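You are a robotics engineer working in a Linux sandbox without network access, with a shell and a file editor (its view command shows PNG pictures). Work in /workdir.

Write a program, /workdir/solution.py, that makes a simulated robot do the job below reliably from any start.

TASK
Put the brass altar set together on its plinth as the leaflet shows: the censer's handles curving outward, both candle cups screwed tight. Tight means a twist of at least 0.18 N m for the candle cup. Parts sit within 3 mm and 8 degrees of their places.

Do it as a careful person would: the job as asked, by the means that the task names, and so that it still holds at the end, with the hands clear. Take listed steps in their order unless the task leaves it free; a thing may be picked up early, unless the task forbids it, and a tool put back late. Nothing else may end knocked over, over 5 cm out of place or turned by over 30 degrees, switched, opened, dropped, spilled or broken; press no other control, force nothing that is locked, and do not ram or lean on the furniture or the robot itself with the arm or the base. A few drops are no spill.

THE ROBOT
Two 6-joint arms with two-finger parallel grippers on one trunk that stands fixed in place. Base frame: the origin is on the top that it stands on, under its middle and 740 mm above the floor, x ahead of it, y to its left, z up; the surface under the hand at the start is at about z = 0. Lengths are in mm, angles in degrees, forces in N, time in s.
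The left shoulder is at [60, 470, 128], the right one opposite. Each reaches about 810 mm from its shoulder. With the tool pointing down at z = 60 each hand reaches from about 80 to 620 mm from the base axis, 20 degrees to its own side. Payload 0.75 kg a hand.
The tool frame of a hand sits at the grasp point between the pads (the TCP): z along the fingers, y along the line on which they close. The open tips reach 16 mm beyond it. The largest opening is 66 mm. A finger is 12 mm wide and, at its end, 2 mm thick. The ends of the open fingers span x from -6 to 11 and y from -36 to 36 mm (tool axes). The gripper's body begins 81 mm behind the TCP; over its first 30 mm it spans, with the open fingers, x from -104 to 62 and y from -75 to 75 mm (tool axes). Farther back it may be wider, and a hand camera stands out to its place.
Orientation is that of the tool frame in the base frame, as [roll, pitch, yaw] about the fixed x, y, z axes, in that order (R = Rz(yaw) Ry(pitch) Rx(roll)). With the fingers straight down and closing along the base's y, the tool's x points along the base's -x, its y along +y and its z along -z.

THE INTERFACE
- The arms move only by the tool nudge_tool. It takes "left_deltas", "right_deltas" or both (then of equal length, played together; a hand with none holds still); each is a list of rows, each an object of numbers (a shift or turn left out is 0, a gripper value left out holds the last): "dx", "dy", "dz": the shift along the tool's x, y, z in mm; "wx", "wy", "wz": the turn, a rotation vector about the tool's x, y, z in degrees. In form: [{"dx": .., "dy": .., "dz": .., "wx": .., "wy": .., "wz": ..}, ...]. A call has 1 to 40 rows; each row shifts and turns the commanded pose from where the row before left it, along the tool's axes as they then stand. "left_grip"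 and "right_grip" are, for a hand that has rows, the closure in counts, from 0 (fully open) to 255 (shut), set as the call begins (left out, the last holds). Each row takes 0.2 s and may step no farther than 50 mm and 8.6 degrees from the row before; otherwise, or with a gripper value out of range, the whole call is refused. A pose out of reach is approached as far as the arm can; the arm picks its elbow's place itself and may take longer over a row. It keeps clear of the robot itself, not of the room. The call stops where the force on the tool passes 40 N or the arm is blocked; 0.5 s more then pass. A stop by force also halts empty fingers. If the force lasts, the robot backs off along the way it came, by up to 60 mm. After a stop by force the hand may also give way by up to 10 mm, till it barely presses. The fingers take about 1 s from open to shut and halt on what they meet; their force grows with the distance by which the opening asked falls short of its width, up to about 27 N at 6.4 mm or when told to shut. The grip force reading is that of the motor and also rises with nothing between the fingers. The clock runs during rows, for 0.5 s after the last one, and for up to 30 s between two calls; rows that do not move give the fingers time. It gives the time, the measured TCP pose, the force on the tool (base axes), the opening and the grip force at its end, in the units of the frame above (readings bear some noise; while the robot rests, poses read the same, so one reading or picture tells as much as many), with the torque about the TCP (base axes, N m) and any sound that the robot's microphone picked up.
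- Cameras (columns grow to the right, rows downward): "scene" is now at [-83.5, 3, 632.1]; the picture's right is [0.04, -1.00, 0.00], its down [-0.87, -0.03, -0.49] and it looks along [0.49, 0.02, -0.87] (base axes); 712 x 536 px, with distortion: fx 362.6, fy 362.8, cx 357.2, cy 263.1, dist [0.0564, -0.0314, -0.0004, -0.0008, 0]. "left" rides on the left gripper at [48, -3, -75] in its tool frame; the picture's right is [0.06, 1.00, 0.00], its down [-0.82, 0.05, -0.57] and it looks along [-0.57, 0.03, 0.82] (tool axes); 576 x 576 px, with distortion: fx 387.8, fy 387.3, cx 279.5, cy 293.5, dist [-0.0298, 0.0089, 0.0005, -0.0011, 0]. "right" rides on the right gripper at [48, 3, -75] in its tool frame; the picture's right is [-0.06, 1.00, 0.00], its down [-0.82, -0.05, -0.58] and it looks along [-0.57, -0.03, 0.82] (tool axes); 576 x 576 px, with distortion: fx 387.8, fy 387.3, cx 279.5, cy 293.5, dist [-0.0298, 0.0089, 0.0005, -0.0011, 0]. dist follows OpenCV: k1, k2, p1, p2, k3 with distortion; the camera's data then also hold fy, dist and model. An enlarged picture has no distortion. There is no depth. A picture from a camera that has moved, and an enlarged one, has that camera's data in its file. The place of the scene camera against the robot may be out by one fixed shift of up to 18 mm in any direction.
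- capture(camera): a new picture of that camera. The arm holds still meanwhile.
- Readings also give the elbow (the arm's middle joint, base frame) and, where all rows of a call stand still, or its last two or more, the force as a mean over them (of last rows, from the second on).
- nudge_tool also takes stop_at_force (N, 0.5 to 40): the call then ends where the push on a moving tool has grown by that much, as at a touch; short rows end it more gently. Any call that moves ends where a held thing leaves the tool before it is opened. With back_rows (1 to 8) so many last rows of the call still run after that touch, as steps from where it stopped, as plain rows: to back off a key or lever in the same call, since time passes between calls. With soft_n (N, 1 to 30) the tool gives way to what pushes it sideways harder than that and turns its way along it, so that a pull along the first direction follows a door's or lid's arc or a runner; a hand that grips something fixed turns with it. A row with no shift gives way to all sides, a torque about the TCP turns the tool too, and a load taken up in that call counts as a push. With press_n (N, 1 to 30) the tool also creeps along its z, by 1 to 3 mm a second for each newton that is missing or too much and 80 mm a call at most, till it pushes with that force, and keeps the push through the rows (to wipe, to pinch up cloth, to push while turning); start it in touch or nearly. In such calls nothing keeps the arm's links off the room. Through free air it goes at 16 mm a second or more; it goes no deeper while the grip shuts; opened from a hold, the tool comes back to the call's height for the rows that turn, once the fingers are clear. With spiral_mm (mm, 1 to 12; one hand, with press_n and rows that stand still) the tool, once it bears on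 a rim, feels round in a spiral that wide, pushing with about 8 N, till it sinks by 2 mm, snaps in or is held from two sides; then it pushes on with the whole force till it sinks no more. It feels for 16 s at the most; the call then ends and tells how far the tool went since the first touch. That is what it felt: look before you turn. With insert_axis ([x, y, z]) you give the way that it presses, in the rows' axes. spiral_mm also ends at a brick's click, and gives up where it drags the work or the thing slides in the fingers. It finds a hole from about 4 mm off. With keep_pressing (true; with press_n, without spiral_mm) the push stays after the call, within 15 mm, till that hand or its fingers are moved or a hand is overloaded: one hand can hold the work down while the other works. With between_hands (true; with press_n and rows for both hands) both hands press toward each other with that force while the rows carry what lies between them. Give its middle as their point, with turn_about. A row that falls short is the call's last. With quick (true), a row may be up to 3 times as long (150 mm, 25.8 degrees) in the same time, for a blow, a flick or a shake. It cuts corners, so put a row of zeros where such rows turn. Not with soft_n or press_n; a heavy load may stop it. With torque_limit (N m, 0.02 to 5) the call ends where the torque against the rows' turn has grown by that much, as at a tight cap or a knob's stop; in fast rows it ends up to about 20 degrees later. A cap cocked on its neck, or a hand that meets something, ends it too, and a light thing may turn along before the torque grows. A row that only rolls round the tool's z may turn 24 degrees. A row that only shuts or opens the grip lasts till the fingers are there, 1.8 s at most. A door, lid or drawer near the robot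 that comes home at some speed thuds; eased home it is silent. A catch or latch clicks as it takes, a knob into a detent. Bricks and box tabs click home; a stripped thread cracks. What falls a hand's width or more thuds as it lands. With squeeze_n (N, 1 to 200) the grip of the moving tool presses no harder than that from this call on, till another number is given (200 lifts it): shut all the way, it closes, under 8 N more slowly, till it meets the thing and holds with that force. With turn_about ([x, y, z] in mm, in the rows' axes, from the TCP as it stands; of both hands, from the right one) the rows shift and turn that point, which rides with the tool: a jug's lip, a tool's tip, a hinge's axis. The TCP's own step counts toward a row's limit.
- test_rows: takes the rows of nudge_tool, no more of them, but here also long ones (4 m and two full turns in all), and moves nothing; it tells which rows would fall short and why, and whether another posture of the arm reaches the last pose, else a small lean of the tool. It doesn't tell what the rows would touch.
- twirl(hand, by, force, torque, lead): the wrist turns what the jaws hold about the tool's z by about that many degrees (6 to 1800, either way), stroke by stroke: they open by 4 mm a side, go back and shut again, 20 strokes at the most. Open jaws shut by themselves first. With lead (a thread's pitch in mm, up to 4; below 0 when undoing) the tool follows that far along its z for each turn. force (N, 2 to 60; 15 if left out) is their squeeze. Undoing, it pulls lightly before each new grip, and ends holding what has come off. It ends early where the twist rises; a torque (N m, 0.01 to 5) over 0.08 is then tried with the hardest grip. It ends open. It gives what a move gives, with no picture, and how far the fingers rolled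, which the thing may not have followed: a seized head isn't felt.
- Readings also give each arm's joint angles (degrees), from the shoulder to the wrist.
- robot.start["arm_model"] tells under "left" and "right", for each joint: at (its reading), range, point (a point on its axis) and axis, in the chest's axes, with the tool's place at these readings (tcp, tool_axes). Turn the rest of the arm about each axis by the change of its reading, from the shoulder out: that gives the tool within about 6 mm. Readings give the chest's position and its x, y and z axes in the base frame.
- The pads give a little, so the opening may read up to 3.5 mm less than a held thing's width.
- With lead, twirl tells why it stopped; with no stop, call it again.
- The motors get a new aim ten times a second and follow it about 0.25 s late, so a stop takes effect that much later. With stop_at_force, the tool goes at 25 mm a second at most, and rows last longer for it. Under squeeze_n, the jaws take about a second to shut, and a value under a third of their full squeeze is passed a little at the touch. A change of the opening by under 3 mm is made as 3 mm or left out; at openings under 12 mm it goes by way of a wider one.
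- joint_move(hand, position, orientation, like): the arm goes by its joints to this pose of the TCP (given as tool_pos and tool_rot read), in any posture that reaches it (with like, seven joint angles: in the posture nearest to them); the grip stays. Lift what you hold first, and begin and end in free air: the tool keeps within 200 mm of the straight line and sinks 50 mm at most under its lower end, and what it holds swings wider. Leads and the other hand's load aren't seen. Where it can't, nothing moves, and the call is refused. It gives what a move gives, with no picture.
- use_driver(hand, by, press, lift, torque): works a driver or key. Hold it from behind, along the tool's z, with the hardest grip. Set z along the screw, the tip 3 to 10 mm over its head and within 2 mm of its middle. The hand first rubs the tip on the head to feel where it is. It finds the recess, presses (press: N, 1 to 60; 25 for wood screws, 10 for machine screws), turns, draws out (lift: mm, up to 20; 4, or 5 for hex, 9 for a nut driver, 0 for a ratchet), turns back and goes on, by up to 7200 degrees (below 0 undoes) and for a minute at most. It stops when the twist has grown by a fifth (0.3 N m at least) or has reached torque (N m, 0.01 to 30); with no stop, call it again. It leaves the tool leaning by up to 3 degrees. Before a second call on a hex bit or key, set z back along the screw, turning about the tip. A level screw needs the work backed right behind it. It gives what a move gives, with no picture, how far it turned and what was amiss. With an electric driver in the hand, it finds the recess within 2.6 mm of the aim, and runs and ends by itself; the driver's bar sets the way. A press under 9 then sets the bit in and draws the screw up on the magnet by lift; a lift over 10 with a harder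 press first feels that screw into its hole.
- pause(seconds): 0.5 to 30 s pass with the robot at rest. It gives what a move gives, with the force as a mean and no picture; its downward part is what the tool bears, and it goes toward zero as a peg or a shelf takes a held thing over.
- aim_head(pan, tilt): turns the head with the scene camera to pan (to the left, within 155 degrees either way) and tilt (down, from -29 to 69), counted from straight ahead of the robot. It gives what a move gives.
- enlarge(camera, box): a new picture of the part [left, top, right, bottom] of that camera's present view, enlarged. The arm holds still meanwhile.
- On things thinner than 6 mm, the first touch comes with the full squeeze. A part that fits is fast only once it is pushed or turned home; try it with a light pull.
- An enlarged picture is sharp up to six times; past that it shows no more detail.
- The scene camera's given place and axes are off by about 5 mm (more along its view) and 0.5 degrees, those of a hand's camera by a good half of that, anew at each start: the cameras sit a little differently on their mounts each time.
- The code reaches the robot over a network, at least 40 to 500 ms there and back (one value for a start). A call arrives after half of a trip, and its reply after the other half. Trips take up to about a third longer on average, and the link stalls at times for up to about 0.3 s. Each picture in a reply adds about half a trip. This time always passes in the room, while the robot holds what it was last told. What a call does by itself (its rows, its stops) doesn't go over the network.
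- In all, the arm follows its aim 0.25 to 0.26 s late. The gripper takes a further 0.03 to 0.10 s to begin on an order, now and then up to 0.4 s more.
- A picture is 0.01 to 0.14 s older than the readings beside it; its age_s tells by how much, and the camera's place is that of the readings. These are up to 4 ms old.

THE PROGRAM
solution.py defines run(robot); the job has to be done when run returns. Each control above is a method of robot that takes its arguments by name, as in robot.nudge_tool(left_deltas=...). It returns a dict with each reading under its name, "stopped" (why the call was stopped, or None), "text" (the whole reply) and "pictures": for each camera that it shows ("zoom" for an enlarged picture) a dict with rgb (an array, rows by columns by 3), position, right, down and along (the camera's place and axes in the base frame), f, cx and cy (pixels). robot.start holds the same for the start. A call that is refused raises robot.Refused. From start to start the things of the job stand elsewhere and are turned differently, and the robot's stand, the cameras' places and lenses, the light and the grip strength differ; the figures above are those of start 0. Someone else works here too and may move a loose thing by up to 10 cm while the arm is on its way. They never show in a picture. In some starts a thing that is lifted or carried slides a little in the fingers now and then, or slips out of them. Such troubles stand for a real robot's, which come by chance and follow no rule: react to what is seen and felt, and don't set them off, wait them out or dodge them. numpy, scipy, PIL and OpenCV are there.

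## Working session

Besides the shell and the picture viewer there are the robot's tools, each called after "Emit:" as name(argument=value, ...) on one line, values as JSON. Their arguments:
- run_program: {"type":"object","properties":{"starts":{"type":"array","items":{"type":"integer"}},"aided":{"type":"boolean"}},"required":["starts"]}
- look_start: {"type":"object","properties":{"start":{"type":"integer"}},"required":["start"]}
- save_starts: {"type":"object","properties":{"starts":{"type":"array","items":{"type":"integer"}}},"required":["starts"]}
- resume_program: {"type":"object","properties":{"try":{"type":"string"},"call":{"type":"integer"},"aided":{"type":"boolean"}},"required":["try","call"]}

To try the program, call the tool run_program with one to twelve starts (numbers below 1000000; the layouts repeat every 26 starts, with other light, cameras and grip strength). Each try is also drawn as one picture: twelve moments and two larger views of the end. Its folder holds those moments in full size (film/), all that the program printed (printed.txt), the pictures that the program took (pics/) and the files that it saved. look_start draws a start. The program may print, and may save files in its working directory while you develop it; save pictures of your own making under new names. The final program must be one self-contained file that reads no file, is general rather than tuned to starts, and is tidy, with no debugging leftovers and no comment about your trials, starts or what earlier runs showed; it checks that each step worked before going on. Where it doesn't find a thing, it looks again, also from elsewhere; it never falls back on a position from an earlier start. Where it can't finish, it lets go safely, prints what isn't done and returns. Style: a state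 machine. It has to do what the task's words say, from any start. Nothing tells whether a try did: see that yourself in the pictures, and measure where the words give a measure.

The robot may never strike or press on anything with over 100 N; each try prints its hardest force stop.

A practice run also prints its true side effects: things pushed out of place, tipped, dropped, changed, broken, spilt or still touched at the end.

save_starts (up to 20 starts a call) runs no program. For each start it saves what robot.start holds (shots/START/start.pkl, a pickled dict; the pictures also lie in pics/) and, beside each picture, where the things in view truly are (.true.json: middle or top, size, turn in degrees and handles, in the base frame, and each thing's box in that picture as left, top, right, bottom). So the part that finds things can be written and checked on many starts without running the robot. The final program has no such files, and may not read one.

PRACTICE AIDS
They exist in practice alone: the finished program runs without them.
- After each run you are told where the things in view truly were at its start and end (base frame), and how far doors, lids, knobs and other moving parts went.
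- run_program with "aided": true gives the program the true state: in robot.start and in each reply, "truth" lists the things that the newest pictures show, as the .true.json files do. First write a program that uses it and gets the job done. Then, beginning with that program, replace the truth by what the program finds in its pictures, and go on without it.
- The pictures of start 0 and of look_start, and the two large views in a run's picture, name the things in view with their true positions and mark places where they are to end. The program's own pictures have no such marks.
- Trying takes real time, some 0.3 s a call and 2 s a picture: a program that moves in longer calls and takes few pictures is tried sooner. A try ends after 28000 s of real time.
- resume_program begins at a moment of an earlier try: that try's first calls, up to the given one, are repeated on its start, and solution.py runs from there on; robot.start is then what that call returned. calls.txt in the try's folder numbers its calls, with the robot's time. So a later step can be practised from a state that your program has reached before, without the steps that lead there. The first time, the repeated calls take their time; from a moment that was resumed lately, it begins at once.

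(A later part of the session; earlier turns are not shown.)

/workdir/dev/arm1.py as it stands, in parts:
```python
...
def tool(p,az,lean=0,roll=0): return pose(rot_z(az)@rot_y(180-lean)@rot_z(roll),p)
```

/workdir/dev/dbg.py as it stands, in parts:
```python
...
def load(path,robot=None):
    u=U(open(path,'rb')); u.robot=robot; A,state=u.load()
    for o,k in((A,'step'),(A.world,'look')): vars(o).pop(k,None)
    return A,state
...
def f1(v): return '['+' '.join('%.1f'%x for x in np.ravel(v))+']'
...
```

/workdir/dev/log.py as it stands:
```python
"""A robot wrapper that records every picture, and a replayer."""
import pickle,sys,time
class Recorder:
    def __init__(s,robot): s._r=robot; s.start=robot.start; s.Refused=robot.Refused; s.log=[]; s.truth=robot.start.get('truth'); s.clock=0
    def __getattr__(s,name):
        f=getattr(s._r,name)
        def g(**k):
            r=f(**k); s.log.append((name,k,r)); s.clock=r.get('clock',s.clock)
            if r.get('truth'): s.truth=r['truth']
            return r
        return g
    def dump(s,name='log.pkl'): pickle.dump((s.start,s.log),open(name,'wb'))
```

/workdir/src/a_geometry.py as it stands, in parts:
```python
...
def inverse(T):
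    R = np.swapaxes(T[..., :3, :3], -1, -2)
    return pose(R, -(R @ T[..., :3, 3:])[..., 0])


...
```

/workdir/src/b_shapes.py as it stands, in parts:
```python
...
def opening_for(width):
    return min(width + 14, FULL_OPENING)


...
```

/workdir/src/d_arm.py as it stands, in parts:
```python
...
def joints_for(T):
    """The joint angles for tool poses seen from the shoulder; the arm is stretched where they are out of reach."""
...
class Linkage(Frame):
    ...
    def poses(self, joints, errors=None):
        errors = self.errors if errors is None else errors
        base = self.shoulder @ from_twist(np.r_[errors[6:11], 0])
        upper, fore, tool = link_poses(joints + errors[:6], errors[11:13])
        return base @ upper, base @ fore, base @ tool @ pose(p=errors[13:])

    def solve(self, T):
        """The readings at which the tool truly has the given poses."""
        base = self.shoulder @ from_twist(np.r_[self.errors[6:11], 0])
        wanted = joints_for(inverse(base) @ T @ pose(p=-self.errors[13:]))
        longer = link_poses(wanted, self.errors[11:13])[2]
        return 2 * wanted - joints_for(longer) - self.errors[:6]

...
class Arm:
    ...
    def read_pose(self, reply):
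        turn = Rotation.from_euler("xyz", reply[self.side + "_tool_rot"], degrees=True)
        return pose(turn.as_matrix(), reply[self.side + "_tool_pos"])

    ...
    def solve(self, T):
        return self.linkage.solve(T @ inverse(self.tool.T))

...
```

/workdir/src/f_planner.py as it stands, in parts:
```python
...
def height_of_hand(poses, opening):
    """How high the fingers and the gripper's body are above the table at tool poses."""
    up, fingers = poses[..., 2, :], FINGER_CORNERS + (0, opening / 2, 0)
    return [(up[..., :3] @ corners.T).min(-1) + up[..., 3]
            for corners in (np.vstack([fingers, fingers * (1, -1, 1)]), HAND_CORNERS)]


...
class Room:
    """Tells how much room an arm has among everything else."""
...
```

View /tmp/x.png

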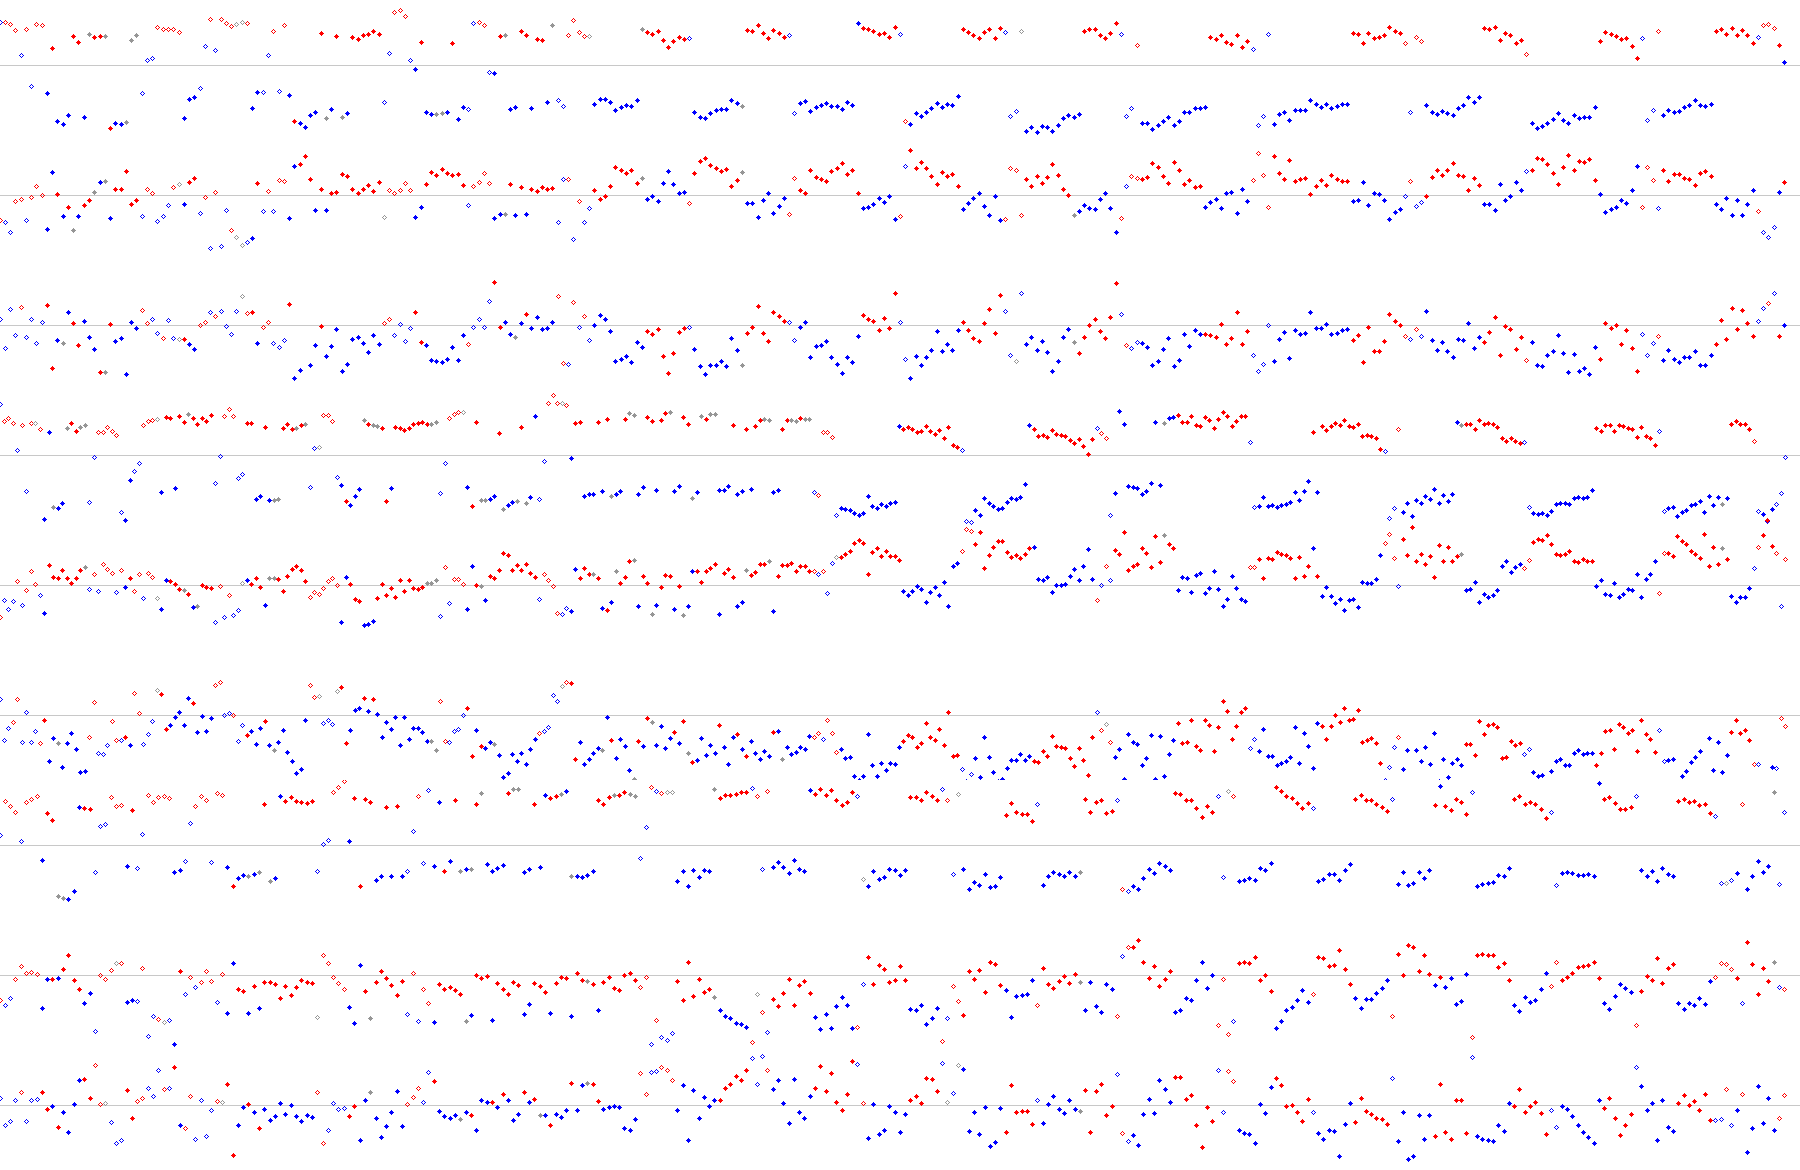

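```bash
cd /workdir/dev && sed -n '/^\[28[0-9] /,/^\[302 /p' ../runs/019_start44/trace.txt | cut -c1-330 | head -14; cat > t41.py <<'E'
from dbg import *
run='/workdir/runs/019_start44'
L=pickle.load(open(run+'/log.pkl','rb'))
for n in (290,302,314,327,363,375,929,943,955,967):
    f=[s for s in sorted(glob.glob(run+'/snap/*_grasp.pkl')) if int(os.path.basename(s)[:4])>=n][0]; A,_=load(f); m=A.moves[0]; arm=m.arm; n=int(os.path.basename(f)[:4])
    print(n,'goal',f1(m.tool_pose[:3,3]),'j',arm.solve(m.tool_pose).round(),'w',m.width,'h',f1(height_of_hand(m.tool_pose,opening_for(m.width))),'room',f1(Room(A.world,arm,[A.part]).at(m.tool_pose,m.width,opening_for(m.width))))
    for i in range(n,n+3):
        nm,k,r=L[i]; s=arm.side
        if s+'_deltas' not in k: continue
        j=joints_for(inverse(arm.shoulder)@arm.read_pose(r)); T=arm.linkage.poses(j)[2]@arm.tool.T
        print('   ',len(k[s+'_deltas']),f1(T[:3,3]-m.tool_pose[:3,3]),r[s+'_force'],r[s+'_torque'],(r['stopped'] or '')[:20],[l[:150] for l in r['text'].split('\n') if 'short' in l or 'clear' in l or 'reach' in l][:1])
        if r['stopped']: break
E
python t41.py
```

```text
[284 506s 444r] choose 
[284 506s 445r] reach take:r0 offe:r60 rece:l31 seat:l10 second handle
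   look 53 s3.3 handle:66/98 
[290 528s 457r] grasp 
Trouble in 'grasp': the right arm was stopped: stopped in row 7 (right hand): the force on the tool passed its limit at 45 N (the readings are from after the stop); the commanded pose is now the measured one
[292 534s 459r] recover 
   forget handle [124.2 -266.7 5.8]
[294 538s 461r] survey 
   look 54 s3.0 plinth:86 foot:69 bowl:85 lid:85 handle:92 NOT foot stand
   found handle q0.93 [124.1 -266.5 5.8] tilt 90
[298 549s 468r] choose 
[298 549s 469r] reach take:r10 offe:r40 rece:l60 seat:l0 second handle
   look 55 s3.4 handle:89/97 
[302 558s 475r] grasp 
290 goal [138.5 -269.3 17.9] j [ 69.  -9. 147.   1.  43. 123.] w 11.5 h [1.8 85.7] room [1.8 30.0]
    4 [-0.3 0.6 28.7] [1.1, -0.8, 7.3] [-0.29, 0.13, 0.03]  []
    7 [0.0 0.8 5.0] [-0.6, -1.1, 7.0] [0.35, -0.18, -0.04] stopped in row 7 (ri []
302 goal [135.9 -266.0 18.2] j [ 63. -11. 149.  15.  38. -75.] w 11.5 h [1.1 74.5] room [1.1 30.0]
    4 [3.4 -4.1 28.7] [1.7, -1.2, 6.6] [-0.31, 0.18, 0.11]  []
    7 [1.3 -0.0 5.3] [2.2, 0.2, 8.7] [0.05, -0.14, -0.09] stopped in row 7 (ri []
314 goal [138.4 -269.1 18.0] j [ 69.  -9. 147.   1.  43. 123.] w 11.5 h [1.9 85.7] room [1.9 30.0]
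    4 [0.8 0.1 29.3] [0.3, -0.4, 6.0] [-0.32, 0.09, 0.06]  []
    7 [0.7 0.3 3.5] [0.6, -10.4, 36.5] [-0.16, 0.67, 0.04]  []
    2 [0.5 0.2 3.6] [1.3, -0.1, 7.8] [0.27, 0.22, 0.0] stopped in row 2 (ri []
327 goal [136.2 -266.1 18.2] j [ 63. -11. 149.  15.  39. -75.] w 11.5 h [1.0 74.4] room [1.0 30.0]
    4 [3.0 -3.8 27.4] [1.8, -1.0, 6.4] [-0.28, 0.12, 0.12]  []
    7 [1.2 -0.0 4.4] [0.6, -2.0, 10.4] [0.17, -0.37, -0.14] stopped in row 7 (ri []
363 goal [144.2 -272.1 15.1] j [ 33.   4. 147.  47.  58.  33.] w 11.5 h [1.1 7.2] room [1.1 7.2]
    4 [16.0 -11.5 21.1] [1.8, -0.5, 6.3] [0.01, 0.27, 0.16]  []
    7 [4.4 -2.6 4.4] [-1.0, -2.2, 2.9] [0.03, -0.26, -0.19] stopped in row 7 (ri []
375 goal [110.6 -246.2 19.2] j [ 79.  -7. 144.   1.  44. -91.] w 10.8 h [3.2 87.3] room [3.2 30.0]
    4 [-0.5 -0.4 28.4] [1.9, -1.1, 6.0] [-0.36, 0.07, -0.01]  []
    7 [-0.2 0.1 2.3] [-1.3, -2.4, 21.4] [-0.17, -0.07, 0.0]  []
    1 [-0.5 0.3 2.2] [-0.3, -0.4, 22.8] [-0.41, -0.16, -0.06]  []
929 goal [72.3 341.3 23.7] j [-79. -12. 150.  -6.  60. -60.] w 26.6 h [2.7 67.4] room [2.7 20.1]
    4 [4.0 -7.9 27.3] [1.9, -0.8, 6.0] [0.3, -0.01, -0.1]  []
    7 [3.0 -5.4 19.8] [1.3, -0.3, 6.8] [0.34, 0.01, -0.06]  ["left hand out of reach, approached as far as the arm can: row 3 (row 3: the arm would meet the robot's body; short by 5.0 mm and 0.0 degrees)"]
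    7 [2.2 -4.3 23.0] [1.3, -3.5, 4.0] [0.32, 0.05, -0.05]  ["left hand out of reach, approached as far as the arm can: row 6 (row 6: the arm would meet the robot's body; short by 3.0 mm and 0.0 degrees)"]
943 goal [67.6 342.8 24.9] j [-81. -13. 150.  -7.  61. 119.] w 26.6 h [2.5 68.7] room [2.5 18.0]
    3 [5.2 -8.0 25.3] [0.7, -0.8, 5.5] [0.31, 0.0, -0.06]  []
    7 [5.1 -7.7 25.1] [1.0, -1.5, 5.1] [0.29, -0.01, -0.07]  ["left hand out of reach, approached as far as the arm can: row 1 (row 1: the arm would meet the robot's body; short by 5.0 mm and 0.0 degrees)"]
955 goal [72.4 341.3 23.7] j [-79. -12. 150.  -6.  60. -60.] w 26.6 h [2.7 67.5] room [2.7 20.0]
    3 [3.1 -7.4 24.3] [-0.9, -1.5, 6.4] [0.32, -0.01, -0.09]  []
    7 [1.9 -5.1 19.2] [-0.1, -1.3, 6.9] [0.34, 0.04, -0.02]  ["left hand out of reach, approached as far as the arm can: row 2 (row 2: the arm would meet the robot's body; short by 4.0 mm and 0.0 degrees)"]
    7 [1.3 -4.2 23.3] [0.7, -3.0, 5.0] [0.32, 0.04, 0.01]  ["left hand out of reach, approached as far as the arm can: row 5 (row 5: the arm would meet the robot's body; short by 3.0 mm and 0.0 degrees)"]
969 goal [73.3 340.8 23.5] j [-60.   6. 143. -19.  74. 144.] w 26.6 h [1.6 23.9] room [1.6 23.9]
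    3 [14.4 -7.9 17.7] [5.7, -7.5, -3.8] [0.23, 0.19, -0.16]  []
    6 [1.3 1.4 2.0] [2.6, -2.0, 4.6] [0.22, 0.15, -0.09]  ["left hand out of reach, approached as far as the arm can: row 5 (row 5: the arm would meet the robot's body; short by 5.0 mm and 0.0 degrees)"]
    2 [1.4 0.9 2.3] [5.0, -5.5, -5.5] [0.13, 0.03, -0.16]  []
```

```bash
cd /workdir && ls && wc -l src/*.py
```

```text
build.py
dev
old
pics
runs
shots
solution.py
src
start0
   195 src/a_geometry.py
   195 src/b_shapes.py
   467 src/c_vision.py
   246 src/d_arm.py
   311 src/e_world.py
   320 src/f_planner.py
   470 src/g_machine.py
  2204 total
```

```bash
cd /workdir && cat src/a_geometry.py src/b_shapes.py
```

```text
import copy
import itertools
from collections import namedtuple
from contextlib import suppress
from functools import cached_property, partial

import cv2
import numpy as np
from scipy.spatial import KDTree
from scipy.spatial.transform import Rotation


# ---------------------------------------------------------------- poses (mm, degrees)

UP = np.array([0.0, 0.0, 1.0])


def rot(vector):
    """The rotation matrix of a rotation vector."""
    return cv2.Rodrigues(np.radians(np.asarray(vector, float)))[0]


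def rotvec(R):
    return np.degrees(Rotation.from_matrix(R).as_rotvec())


def spin(axis, angle):
    """The pose, or poses, turned by the angle about x, y or z."""
    angle = np.radians(angle)
    T = np.zeros(np.shape(angle) + (4, 4))
    i = "xyz".index(axis)
    j, k = (i + 1) % 3, (i + 2) % 3
    T[..., i, i] = T[..., 3, 3] = 1
    T[..., j, j] = T[..., k, k] = np.cos(angle)
    T[..., k, j] = np.sin(angle)
    T[..., j, k] = -T[..., k, j]
    return T


def pose(R=np.eye(3), p=(0, 0, 0)):
    T = np.zeros(np.broadcast_shapes(np.shape(R)[:-2], np.shape(p)[:-1]) + (4, 4))
    T[..., :3, :3], T[..., :3, 3], T[..., 3, 3] = R, p, 1
    return T


def shift(x=0.0, y=0.0, z=0.0):
    return pose(p=np.stack(np.broadcast_arrays(x, y, z), axis=-1))


def inverse(T):
    R = np.swapaxes(T[..., :3, :3], -1, -2)
    return pose(R, -(R @ T[..., :3, 3:])[..., 0])


def apply(T, points):
    return np.asarray(points) @ T[:3, :3].T + T[:3, 3]


def from_twist(twist):
    return pose(rot(twist[3:]), twist[:3])


def to_twist(T):
    return np.concatenate([T[..., :3, 3], rotvec(T[..., :3, :3])], axis=-1)


def blend(A, B, f):
    """The pose at fraction f of the straight way from A to B."""
    turn = rotvec(A[:3, :3].T @ B[:3, :3])
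    return pose(A[:3, :3] @ rot(turn * f), A[:3, 3] + (B[:3, 3] - A[:3, 3]) * f)


def gap(A, B):
    """The distance and the angle between poses."""
    cosine = (np.sum(A[..., :3, :3] * B[..., :3, :3], axis=(-1, -2)) - 1) / 2
    return np.linalg.norm(A[..., :3, 3] - B[..., :3, 3], axis=-1), np.degrees(np.arccos(np.clip(cosine, -1, 1)))


def unit(v):
    v = np.asarray(v, float)
    return v / np.maximum(np.linalg.norm(v, axis=-1, keepdims=True), 1e-12)


def angle_between(a, b):
    return np.degrees(np.arccos(np.clip(np.sum(unit(a) * unit(b), axis=-1), -1, 1)))


def swing(a, b):
    """The smallest rotation that turns direction a into direction b."""
    return rot(unit(np.cross(a, b)) * angle_between(a, b))


def heading(v):
    return np.degrees(np.arctan2(v[..., 1], v[..., 0]))


def orthonormal(R):
    U, _, Vt = np.linalg.svd(R)
    return U @ Vt


# ---------------------------------------------------------------- meshes

def skin(rings):
    """A closed solid through rings of equally many points, anticlockwise seen from above."""
    rings = np.asarray(rings, float)
    count, n = rings.shape[:2]
    faces = []
    for k in range(count - 1):
        for i in range(n):
            a, b = k * n + i, k * n + (i + 1) % n
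            faces += [(a, b, b + n), (a, b + n, a + n)]
    last = (count - 1) * n
    for i in range(1, n - 1):
        faces += [(0, i + 1, i), (last, last + i, last + i + 1)]
    return rings.reshape(-1, 3), np.array(faces)


def stack(sections):
    """A solid through rectangles given as (z, x from, x to, y from, y to)."""
    return skin([[(x1, y1, z), (x0, y1, z), (x0, y0, z), (x1, y0, z)] for z, x0, x1, y0, y1 in sections])


def loft(sections, x=0.0):
    """A solid through rectangles given as (length, width, z), centred at x."""
    return stack([(z, x - a / 2, x + a / 2, -b / 2, b / 2) for a, b, z in sections])


def slab(length, width, height, radius):
    """A box with rounded edges."""
    arc = np.radians(np.linspace(0, 90, 5))
    around = np.concatenate([arc + k * np.pi / 2 for k in range(4)])
    corners = np.repeat([(1, 1), (-1, 1), (-1, -1), (1, -1)], len(arc), axis=0) * (np.array([length, width]) / 2 - radius)
    lower = [(radius * max(np.sin(a), 0.05), radius * (1 - np.cos(a))) for a in arc]
    profile = lower + [(r, height - z) for r, z in lower[::-1]]
    return skin([np.c_[corners + r * np.c_[np.cos(around), np.sin(around)], np.full(len(around), z)] for r, z in profile])


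def lathe(profile, segments=24):
    """A turned solid whose profile is given as (radius, z)."""
    t = np.arange(segments) * 2 * np.pi / segments
    return skin([np.c_[r * np.cos(t), r * np.sin(t), np.full(segments, z)] for r, z in profile])


def tube(profile, segments=24):
    """A turned solid with a bore: its profile is a closed loop."""
    vertices, faces = lathe(profile + profile[:1], segments)
    count = len(profile) * segments
    return vertices[:count], faces[:2 * count] % count


def bent_bar(sides, thickness):
    """A flat bar in the xz plane through pairs of (outer, inner) points."""
    h = thickness / 2
    return skin([[(a[0], h, a[1]), (b[0], h, b[1]), (b[0], -h, b[1]), (a[0], -h, a[1])] for a, b in sides])


class Mesh:
    """Solids of one material, with what is needed to draw them and to keep clear of them."""

    def __init__(self, material, *solids, spacing=3.0):
        self.material, self.spacing = material, spacing
        offsets = np.cumsum([0] + [len(v) for v, _ in solids])
        self.vertices = np.vstack([v for v, _ in solids])
        self.faces = np.vstack([f + o for (_, f), o in zip(solids, offsets)])
        a, b, c = self.vertices[self.faces.T]
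        self.normals = unit(np.cross(b - a, c - a))
        owners = {}
        for k, face in enumerate(self.faces.tolist()):
            for i, j in zip(face, face[1:] + face[:1]):
                owners.setdefault((min(i, j), max(i, j)), []).append(k)
        edges, sides = np.array(list(owners)), np.array(list(owners.values()))
        bend = np.sum(self.normals[sides[:, 0]] * self.normals[sides[:, 1]], axis=1)
        keep = bend < 0.9999
        self.edges, self.sides, self.creased = edges[keep], sides[keep], bend[keep] < 0.88
        self.low, self.high = self.vertices.min(0), self.vertices.max(0)
        self.middle = (self.low + self.high) / 2
        self.radius = np.linalg.norm(self.vertices - self.middle, axis=1).max()

    @cached_property
    def cloud(self):
        """Points that cover the surface about a spacing apart."""
        points = []
        for corners in self.vertices[self.faces]:
            lengths = np.linalg.norm(corners - np.roll(corners, 1, axis=0), axis=1)
            a, b, tip = np.roll(corners, 1 - lengths.argmin(), axis=0)
            u, v = (np.linspace(0, 1, int(1.5 * n / self.spacing) + 2) for n in (lengths.min(), lengths.max()))
            base = a + (b - a) * u[:, None]
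            points.append((base + (tip - base) * v[:, None, None]).reshape(-1, 3))
        points = np.vstack(points)
        return points[np.unique(np.floor(points / self.spacing), axis=0, return_index=True)[1]]

    @cached_property
    def sparse(self):
        return self.cloud[::1 + len(self.cloud) // 400]
from a_geometry import *


# ---------------------------------------------------------------- the gripper

FULL_OPENING = 66.0
FINGERTIP = 16.0
PINCH = np.array([2.5, 0.0, 10.0])
# Sections of a finger, with y counted from its pad, and the boxes of the hand, as (z, x, x, y, y).
FINGER_SECTIONS = np.array([(-72, -19, 19, 6, 26), (-52, -27, 28, 5.5, 26), (-32, -19.5, 17.3, 4.7, 23),
                            (-5, -9.7, 12, 2, 11), (FINGERTIP, -2.1, 7.9, 0, 1.5)])
HAND_BOXES = np.array([[(z, x0, x1, -y, y) for z in span] for span, x0, x1, y in [
    ((-105, -72), -20, 20, 75), ((-135, -80), -42, 32, 35), ((-95, -68), 36, 63, 16),
    ((-143, -91), -119, -40, 26), ((-200, -135), -36, 36, 36)]], float)
BOTH_FINGERS = FINGER_SECTIONS, FINGER_SECTIONS[:, [0, 1, 2, 4, 3]] * (1, 1, 1, -1, -1)
FINGER_ROOTS = [Mesh("black", stack(sections[:3]), spacing=5) for sections in BOTH_FINGERS]
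FINGER_ENDS = [Mesh("black", stack(sections[2:])) for sections in BOTH_FINGERS]
HAND = Mesh("black", *map(stack, HAND_BOXES), spacing=8)


def opening_for(width):
    return min(width + 14, FULL_OPENING)


def finger_distances(points, closed, opened):
    """How far points in tool axes lie from the room that the fingers sweep between two openings."""
    x, y, z = points[..., 0], np.abs(points[..., 1]), points[..., 2]
    x0, x1, y0, y1 = (np.interp(z, FINGER_SECTIONS[:, 0], column) for column in FINGER_SECTIONS.T[1:])
    return box_distances(np.maximum(x0 - x, x - x1), np.maximum(closed / 2 + y0 - y, y - opened / 2 - y1),
                         np.maximum(FINGER_SECTIONS[0, 0] - z, z - FINGERTIP))


def hand_distances(points):
    """How far points in tool axes lie from the gripper's body."""
    x, y, z = points[..., 0], np.abs(points[..., 1]), points[..., 2]
    return np.min([box_distances(np.maximum(x0 - x, x - x1), y - y1, np.maximum(z0 - z, z - z1))
                   for (z0, x0, x1, _, y1), (z1, *_) in HAND_BOXES], axis=0)


def box_distances(*beyond):
    """The signed distance from a box, given how far a point lies beyond its faces on each axis."""
    return np.sqrt(sum(np.maximum(d, 0) ** 2 for d in beyond)) + np.minimum(np.max(beyond, axis=0), 0)


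# ---------------------------------------------------------------- the things on the table

FRAME_PITCH = 135.0
LUG_PITCH = 59.25


def plinth_frame(x, length):
    return loft([(length + 11.3, 63.3, 24), (length + 11.3, 63.3, 30), (length + 4.2, 56.2, 30),
                 (length + 1.2, 53.2, 28.5), (length + 1.2, 53.2, 24.01)], x)


def socket(x, outer, bottom, top, inner, depth):
    return loft([(outer, outer, bottom), (outer, outer, top), (inner + 2.4, inner + 2.4, top),
                 (inner, inner, top - 1.2), (inner, inner, top - depth)], x)


# Where and along which line the fingers close, on what width, at what cost, and how far their tips pass the point.
Pinch = namedtuple("Pinch", "point closing width cost overlap", defaults=(0, 6))
Grasps = namedtuple("Grasps", "poses widths costs")
Handovers = namedtuple("Handovers", "gives takes turns costs")
X_AXIS, Y_AXIS = (1, 0, 0), (0, 1, 0)
UPRIGHT, UPSIDE_DOWN = np.eye(4), spin("y", 180)


class Kind:
    """A kind of thing: its shape, its symmetry, where it can be pinched and how it can lie."""

    def __init__(self, name, count, mesh, symmetry, pinches=(), steady=(UPRIGHT,), fallen=()):
        self.name, self.count, self.mesh, self.pinches = name, count, mesh, pinches
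        self.round = symmetry is None
        self.copies = spin("z", np.linspace(0, 360, symmetry or 24, endpoint=False))
        self.steady, self.fallen = ([self.settled(T) for T in rests] for rests in (steady, fallen))

    def settled(self, T):
        """The thing turned as in T and lying on the table with its middle over the origin."""
        x, y, _ = apply(T, self.mesh.middle)
        return shift(-x, -y, -apply(T, self.mesh.vertices)[:, 2].min()) @ T

    @cached_property
    def grasps(self):
        """The tool poses, in the part's frame, that the open hand can reach and at which only the pads touch it."""
        found = []
        for pinch, side, angle in itertools.product(self.pinches, (1, -1), range(0, 360, 10)):
            y = side * unit(pinch.closing)
            z = rot(y * angle) @ unit(np.cross(y, np.cross(y, UP)))
            T = pose(np.array([np.cross(y, z), y, z]).T, pinch.point) @ shift(-PINCH[0], 0, pinch.overlap - FINGERTIP)
            points, opened = apply(inverse(T), self.mesh.cloud), opening_for(pinch.width)
            if (finger_distances(points, pinch.width, pinch.width).min() > -0.3 and hand_distances(points).min() > 10
                    and all(finger_distances(points + back * UP, opened, opened).min() > 2.5 for back in (10, 25, 45))):
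                found.append((T, pinch.width, pinch.cost))
        return Grasps(*map(np.array, zip(*found)))

    @cached_property
    def handovers(self):
        """Pairs of grasps, the second from above, that two hands can have at once, with the part's turn between."""
        poses, widths, costs = self.grasps
        turns = spin("z", [90, 270]) if self.round else self.copies
        found = []
        gives, takes = np.flatnonzero(costs < 1), np.flatnonzero((costs < 1) & (poses[:, 2, 2] < -0.8))
        for give, take, turn in itertools.product(gives, takes, turns):
            T = inverse(poses[take]) @ inverse(turn) @ poses[give]
            if abs(T[1, 1]) < 0.1 and T[2, 2] < 0.2 and (give + take) % 2 == 0:
                fingers = np.vstack([mesh.cloud + (0, sign * y / 2, 0) for y in (widths[give], opening_for(widths[give]))
                                     for mesh, sign in zip(FINGER_ENDS + FINGER_ROOTS, (1, -1, 1, -1))])
                fingers, hand = apply(T, fingers[::3]), apply(T, HAND.cloud[::3])
                room = finger_distances(np.vstack([fingers, hand]), widths[take], opening_for(widths[take])).min()
                if room > 5 and min(hand_distances(hand).min() - 15, hand_distances(fingers).min()) > 15:
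                    found.append((give, take, turn, 5 / room))
        return Handovers(*map(np.array, zip(*found))) if found else None


PLINTH = Kind("plinth", 1, Mesh(
    "red wood", slab(370, 110, 24, 5), plinth_frame(-FRAME_PITCH, 52), plinth_frame(0, 72),
    plinth_frame(FRAME_PITCH, 52), spacing=4), 2)

BLOCK = Kind("handle block", 1, Mesh(
    "light wood", slab(110, 50, 10, 1), *(socket(x, 20.4, 10, 24, 9.9, 13) for x in (-28.2, 28.2))), 2)

LEAFLET = Kind("leaflet", 1, Mesh(
    "paper", stack([(0, -213, 213, -96, 96), (265, -213, 213, -76, -72)]), spacing=12), 1)

FOOT = Kind("candlestick foot", 2, Mesh(
    "brass", loft([(52, 52, 0), (52, 52, 16)]), lathe([(24, 16), (21.6, 21), (10.6, 26.8), (9, 33.5)], 32),
    lathe([(2.9, 33.5), (2.9, 107.5), (1.9, 109)], 16)),
    4, [Pinch((0, 0, 48), Y_AXIS, 6), Pinch((0, 0, 48), (1, 1, 0), 6, 0.1)],
    [UPRIGHT], [spin("y", 90), spin("y", 104.6)])

STAND = Kind("censer stand", 1, Mesh(
    "brass", loft([(72, 52, 0), (72, 52, 15.7), (48.2, 36.3, 26), (48.2, 36.3, 38), (40.2, 28.2, 38), (37.2, 25.2, 36.5),
                   (37.2, 25.2, 26)])),
    2, [Pinch((0, 0, 33), Y_AXIS, 36), Pinch((0, 0, 33), X_AXIS, 48, 0.3), Pinch((0, 0, 8), Y_AXIS, 52, 1)],
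    [UPRIGHT], [UPSIDE_DOWN, spin("x", 90), spin("y", 90)])

BOWL = Kind("censer bowl", 1, Mesh(
    "brass", loft([(36, 24, 0), (36, 24, 12), (48, 36, 12), (83, 51.6, 23.5), (94.3, 56.2, 36.3), (94.3, 56.2, 72),
                   (90.2, 52.1, 72), (90.2, 52.1, 36)]),
    *(socket(x, 16.1, 34.4, 54, 9.7, 16) for x in (-LUG_PITCH, LUG_PITCH)),
    *(loft([(5, 12, 34.4), (5, 12, 53.5)], x) for x in (-49.3, 49.3))),
    2, [Pinch((0, 0, 58), Y_AXIS, 56)],
    [UPRIGHT], [UPSIDE_DOWN, spin("x", 90)])

LID = Kind("censer lid", 1, Mesh(
    "brass", loft([(88, 49, 0), (88, 49, 6), (96, 57.8, 6), (96, 57.8, 8.9), (59, 35.6, 23.2), (22, 20.4, 29.1)]),
    lathe([(5.9, 29.1), (5.9, 35.2), (9.4, 39.1), (9.6, 48), (0.9, 60.4)])),
    2, [Pinch((0, 0, 44), rot(UP * a) @ Y_AXIS, 19) for a in (0, 45, 90, 135)],
    [UPRIGHT], [spin("x", 151), spin("y", 133)])

HANDLE = Kind("censer handle", 2, Mesh(
    "brass", loft([(9, 9, 0), (9, 9, 16)]),
    bent_bar([((5.7, 16), (-5.7, 16)), ((5.9, 46), (-5.7, 49)), ((18.8, 60.1), (10.5, 67)), ((26.1, 60.5), (25.2, 67.9))], 11.6)),
    1, [Pinch((0, 0, 26), X_AXIS, 11.5, overlap=4), Pinch((4, 0, 53), Y_AXIS, 12), Pinch((0, 0, 38), X_AXIS, 11.5, 1, 4),
        Pinch((0, 0, 7), X_AXIS, 9, 1.5, 3), Pinch((7.8, 0, 56), (0.73, 0, -0.68), 10.8, 1.5, 2.5)],
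    [spin("x", 90), spin("x", -90)], [])

STEM = Kind("candlestick stem", 2, Mesh(
    "brass", tube([(4.55, 0), (10.6, 0), (10.25, 4.2), (8, 8), (11.8, 18), (12.8, 28), (11.8, 38), (8, 48),
                   (10.25, 51.8), (10.6, 56), (4.55, 56), (3.5, 55), (3.5, 1)])),
    None, [Pinch((0, 0, 29), Y_AXIS, 25.3)],
    [UPRIGHT], [spin("y", 94)])

DISH = Kind("drip dish", 2, Mesh(
    "brass", tube([(4.5, 0), (9, 0), (9, 5.9), (29, 5.9), (29, 16), (26.4, 16), (26.4, 7.4), (3.5, 7.9), (3.5, 1)], 40)),
    None, [Pinch((0, 0, 11), Y_AXIS, 58)],
    [UPRIGHT], [UPSIDE_DOWN])

CUP = Kind("candle cup", 2, Mesh(
    "brass", lathe([(3.2, 12), (3.2, 1.1), (4.3, 0), (8.8, 0), (8.8, 13), (13.15, 18), (13.15, 36), (10.15, 36), (10.15, 20)])),
    None, [Pinch((0, 0, 26), Y_AXIS, 26.6)],
    [spin("y", 76), UPRIGHT], [UPSIDE_DOWN, spin("y", 90)])

# A place takes one part of a kind. Its seat is given in the frame of the place that bears it
# (None for the plinth), and the part enters it from above over the given depth.
Place = namedtuple("Place", "kind bearer seat depth")
PLACES = {
    "first foot": Place(FOOT, None, shift(-FRAME_PITCH, 0, 24), 6),
    "second foot": Place(FOOT, None, shift(FRAME_PITCH, 0, 24), 6),
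    "stand": Place(STAND, None, shift(z=24), 6),
    "bowl": Place(BOWL, "stand", shift(z=26), 12),
    "lid": Place(LID, "bowl", shift(z=66), 6),
    "first handle": Place(HANDLE, "bowl", shift(-LUG_PITCH, 0, 38) @ spin("z", 180), 16),
    "second handle": Place(HANDLE, "bowl", shift(LUG_PITCH, 0, 38), 16),
    "first stem": Place(STEM, "first foot", shift(z=33.5), 75.5),
    "second stem": Place(STEM, "second foot", shift(z=33.5), 75.5),
    "first dish": Place(DISH, "first foot", shift(z=89.5), 19.5),
    "second dish": Place(DISH, "second foot", shift(z=89.5), 19.5),
    "first cup": Place(CUP, "first foot", shift(z=100.4), 8.6),
    "second cup": Place(CUP, "second foot", shift(z=100.4), 8.6),
}
# A cup's seat is where its thread begins; screwed tight, it sits this much lower.
THREAD = 2.9
PARTS = [FOOT, STAND, BOWL, LID, HANDLE, STEM, DISH, CUP]
```

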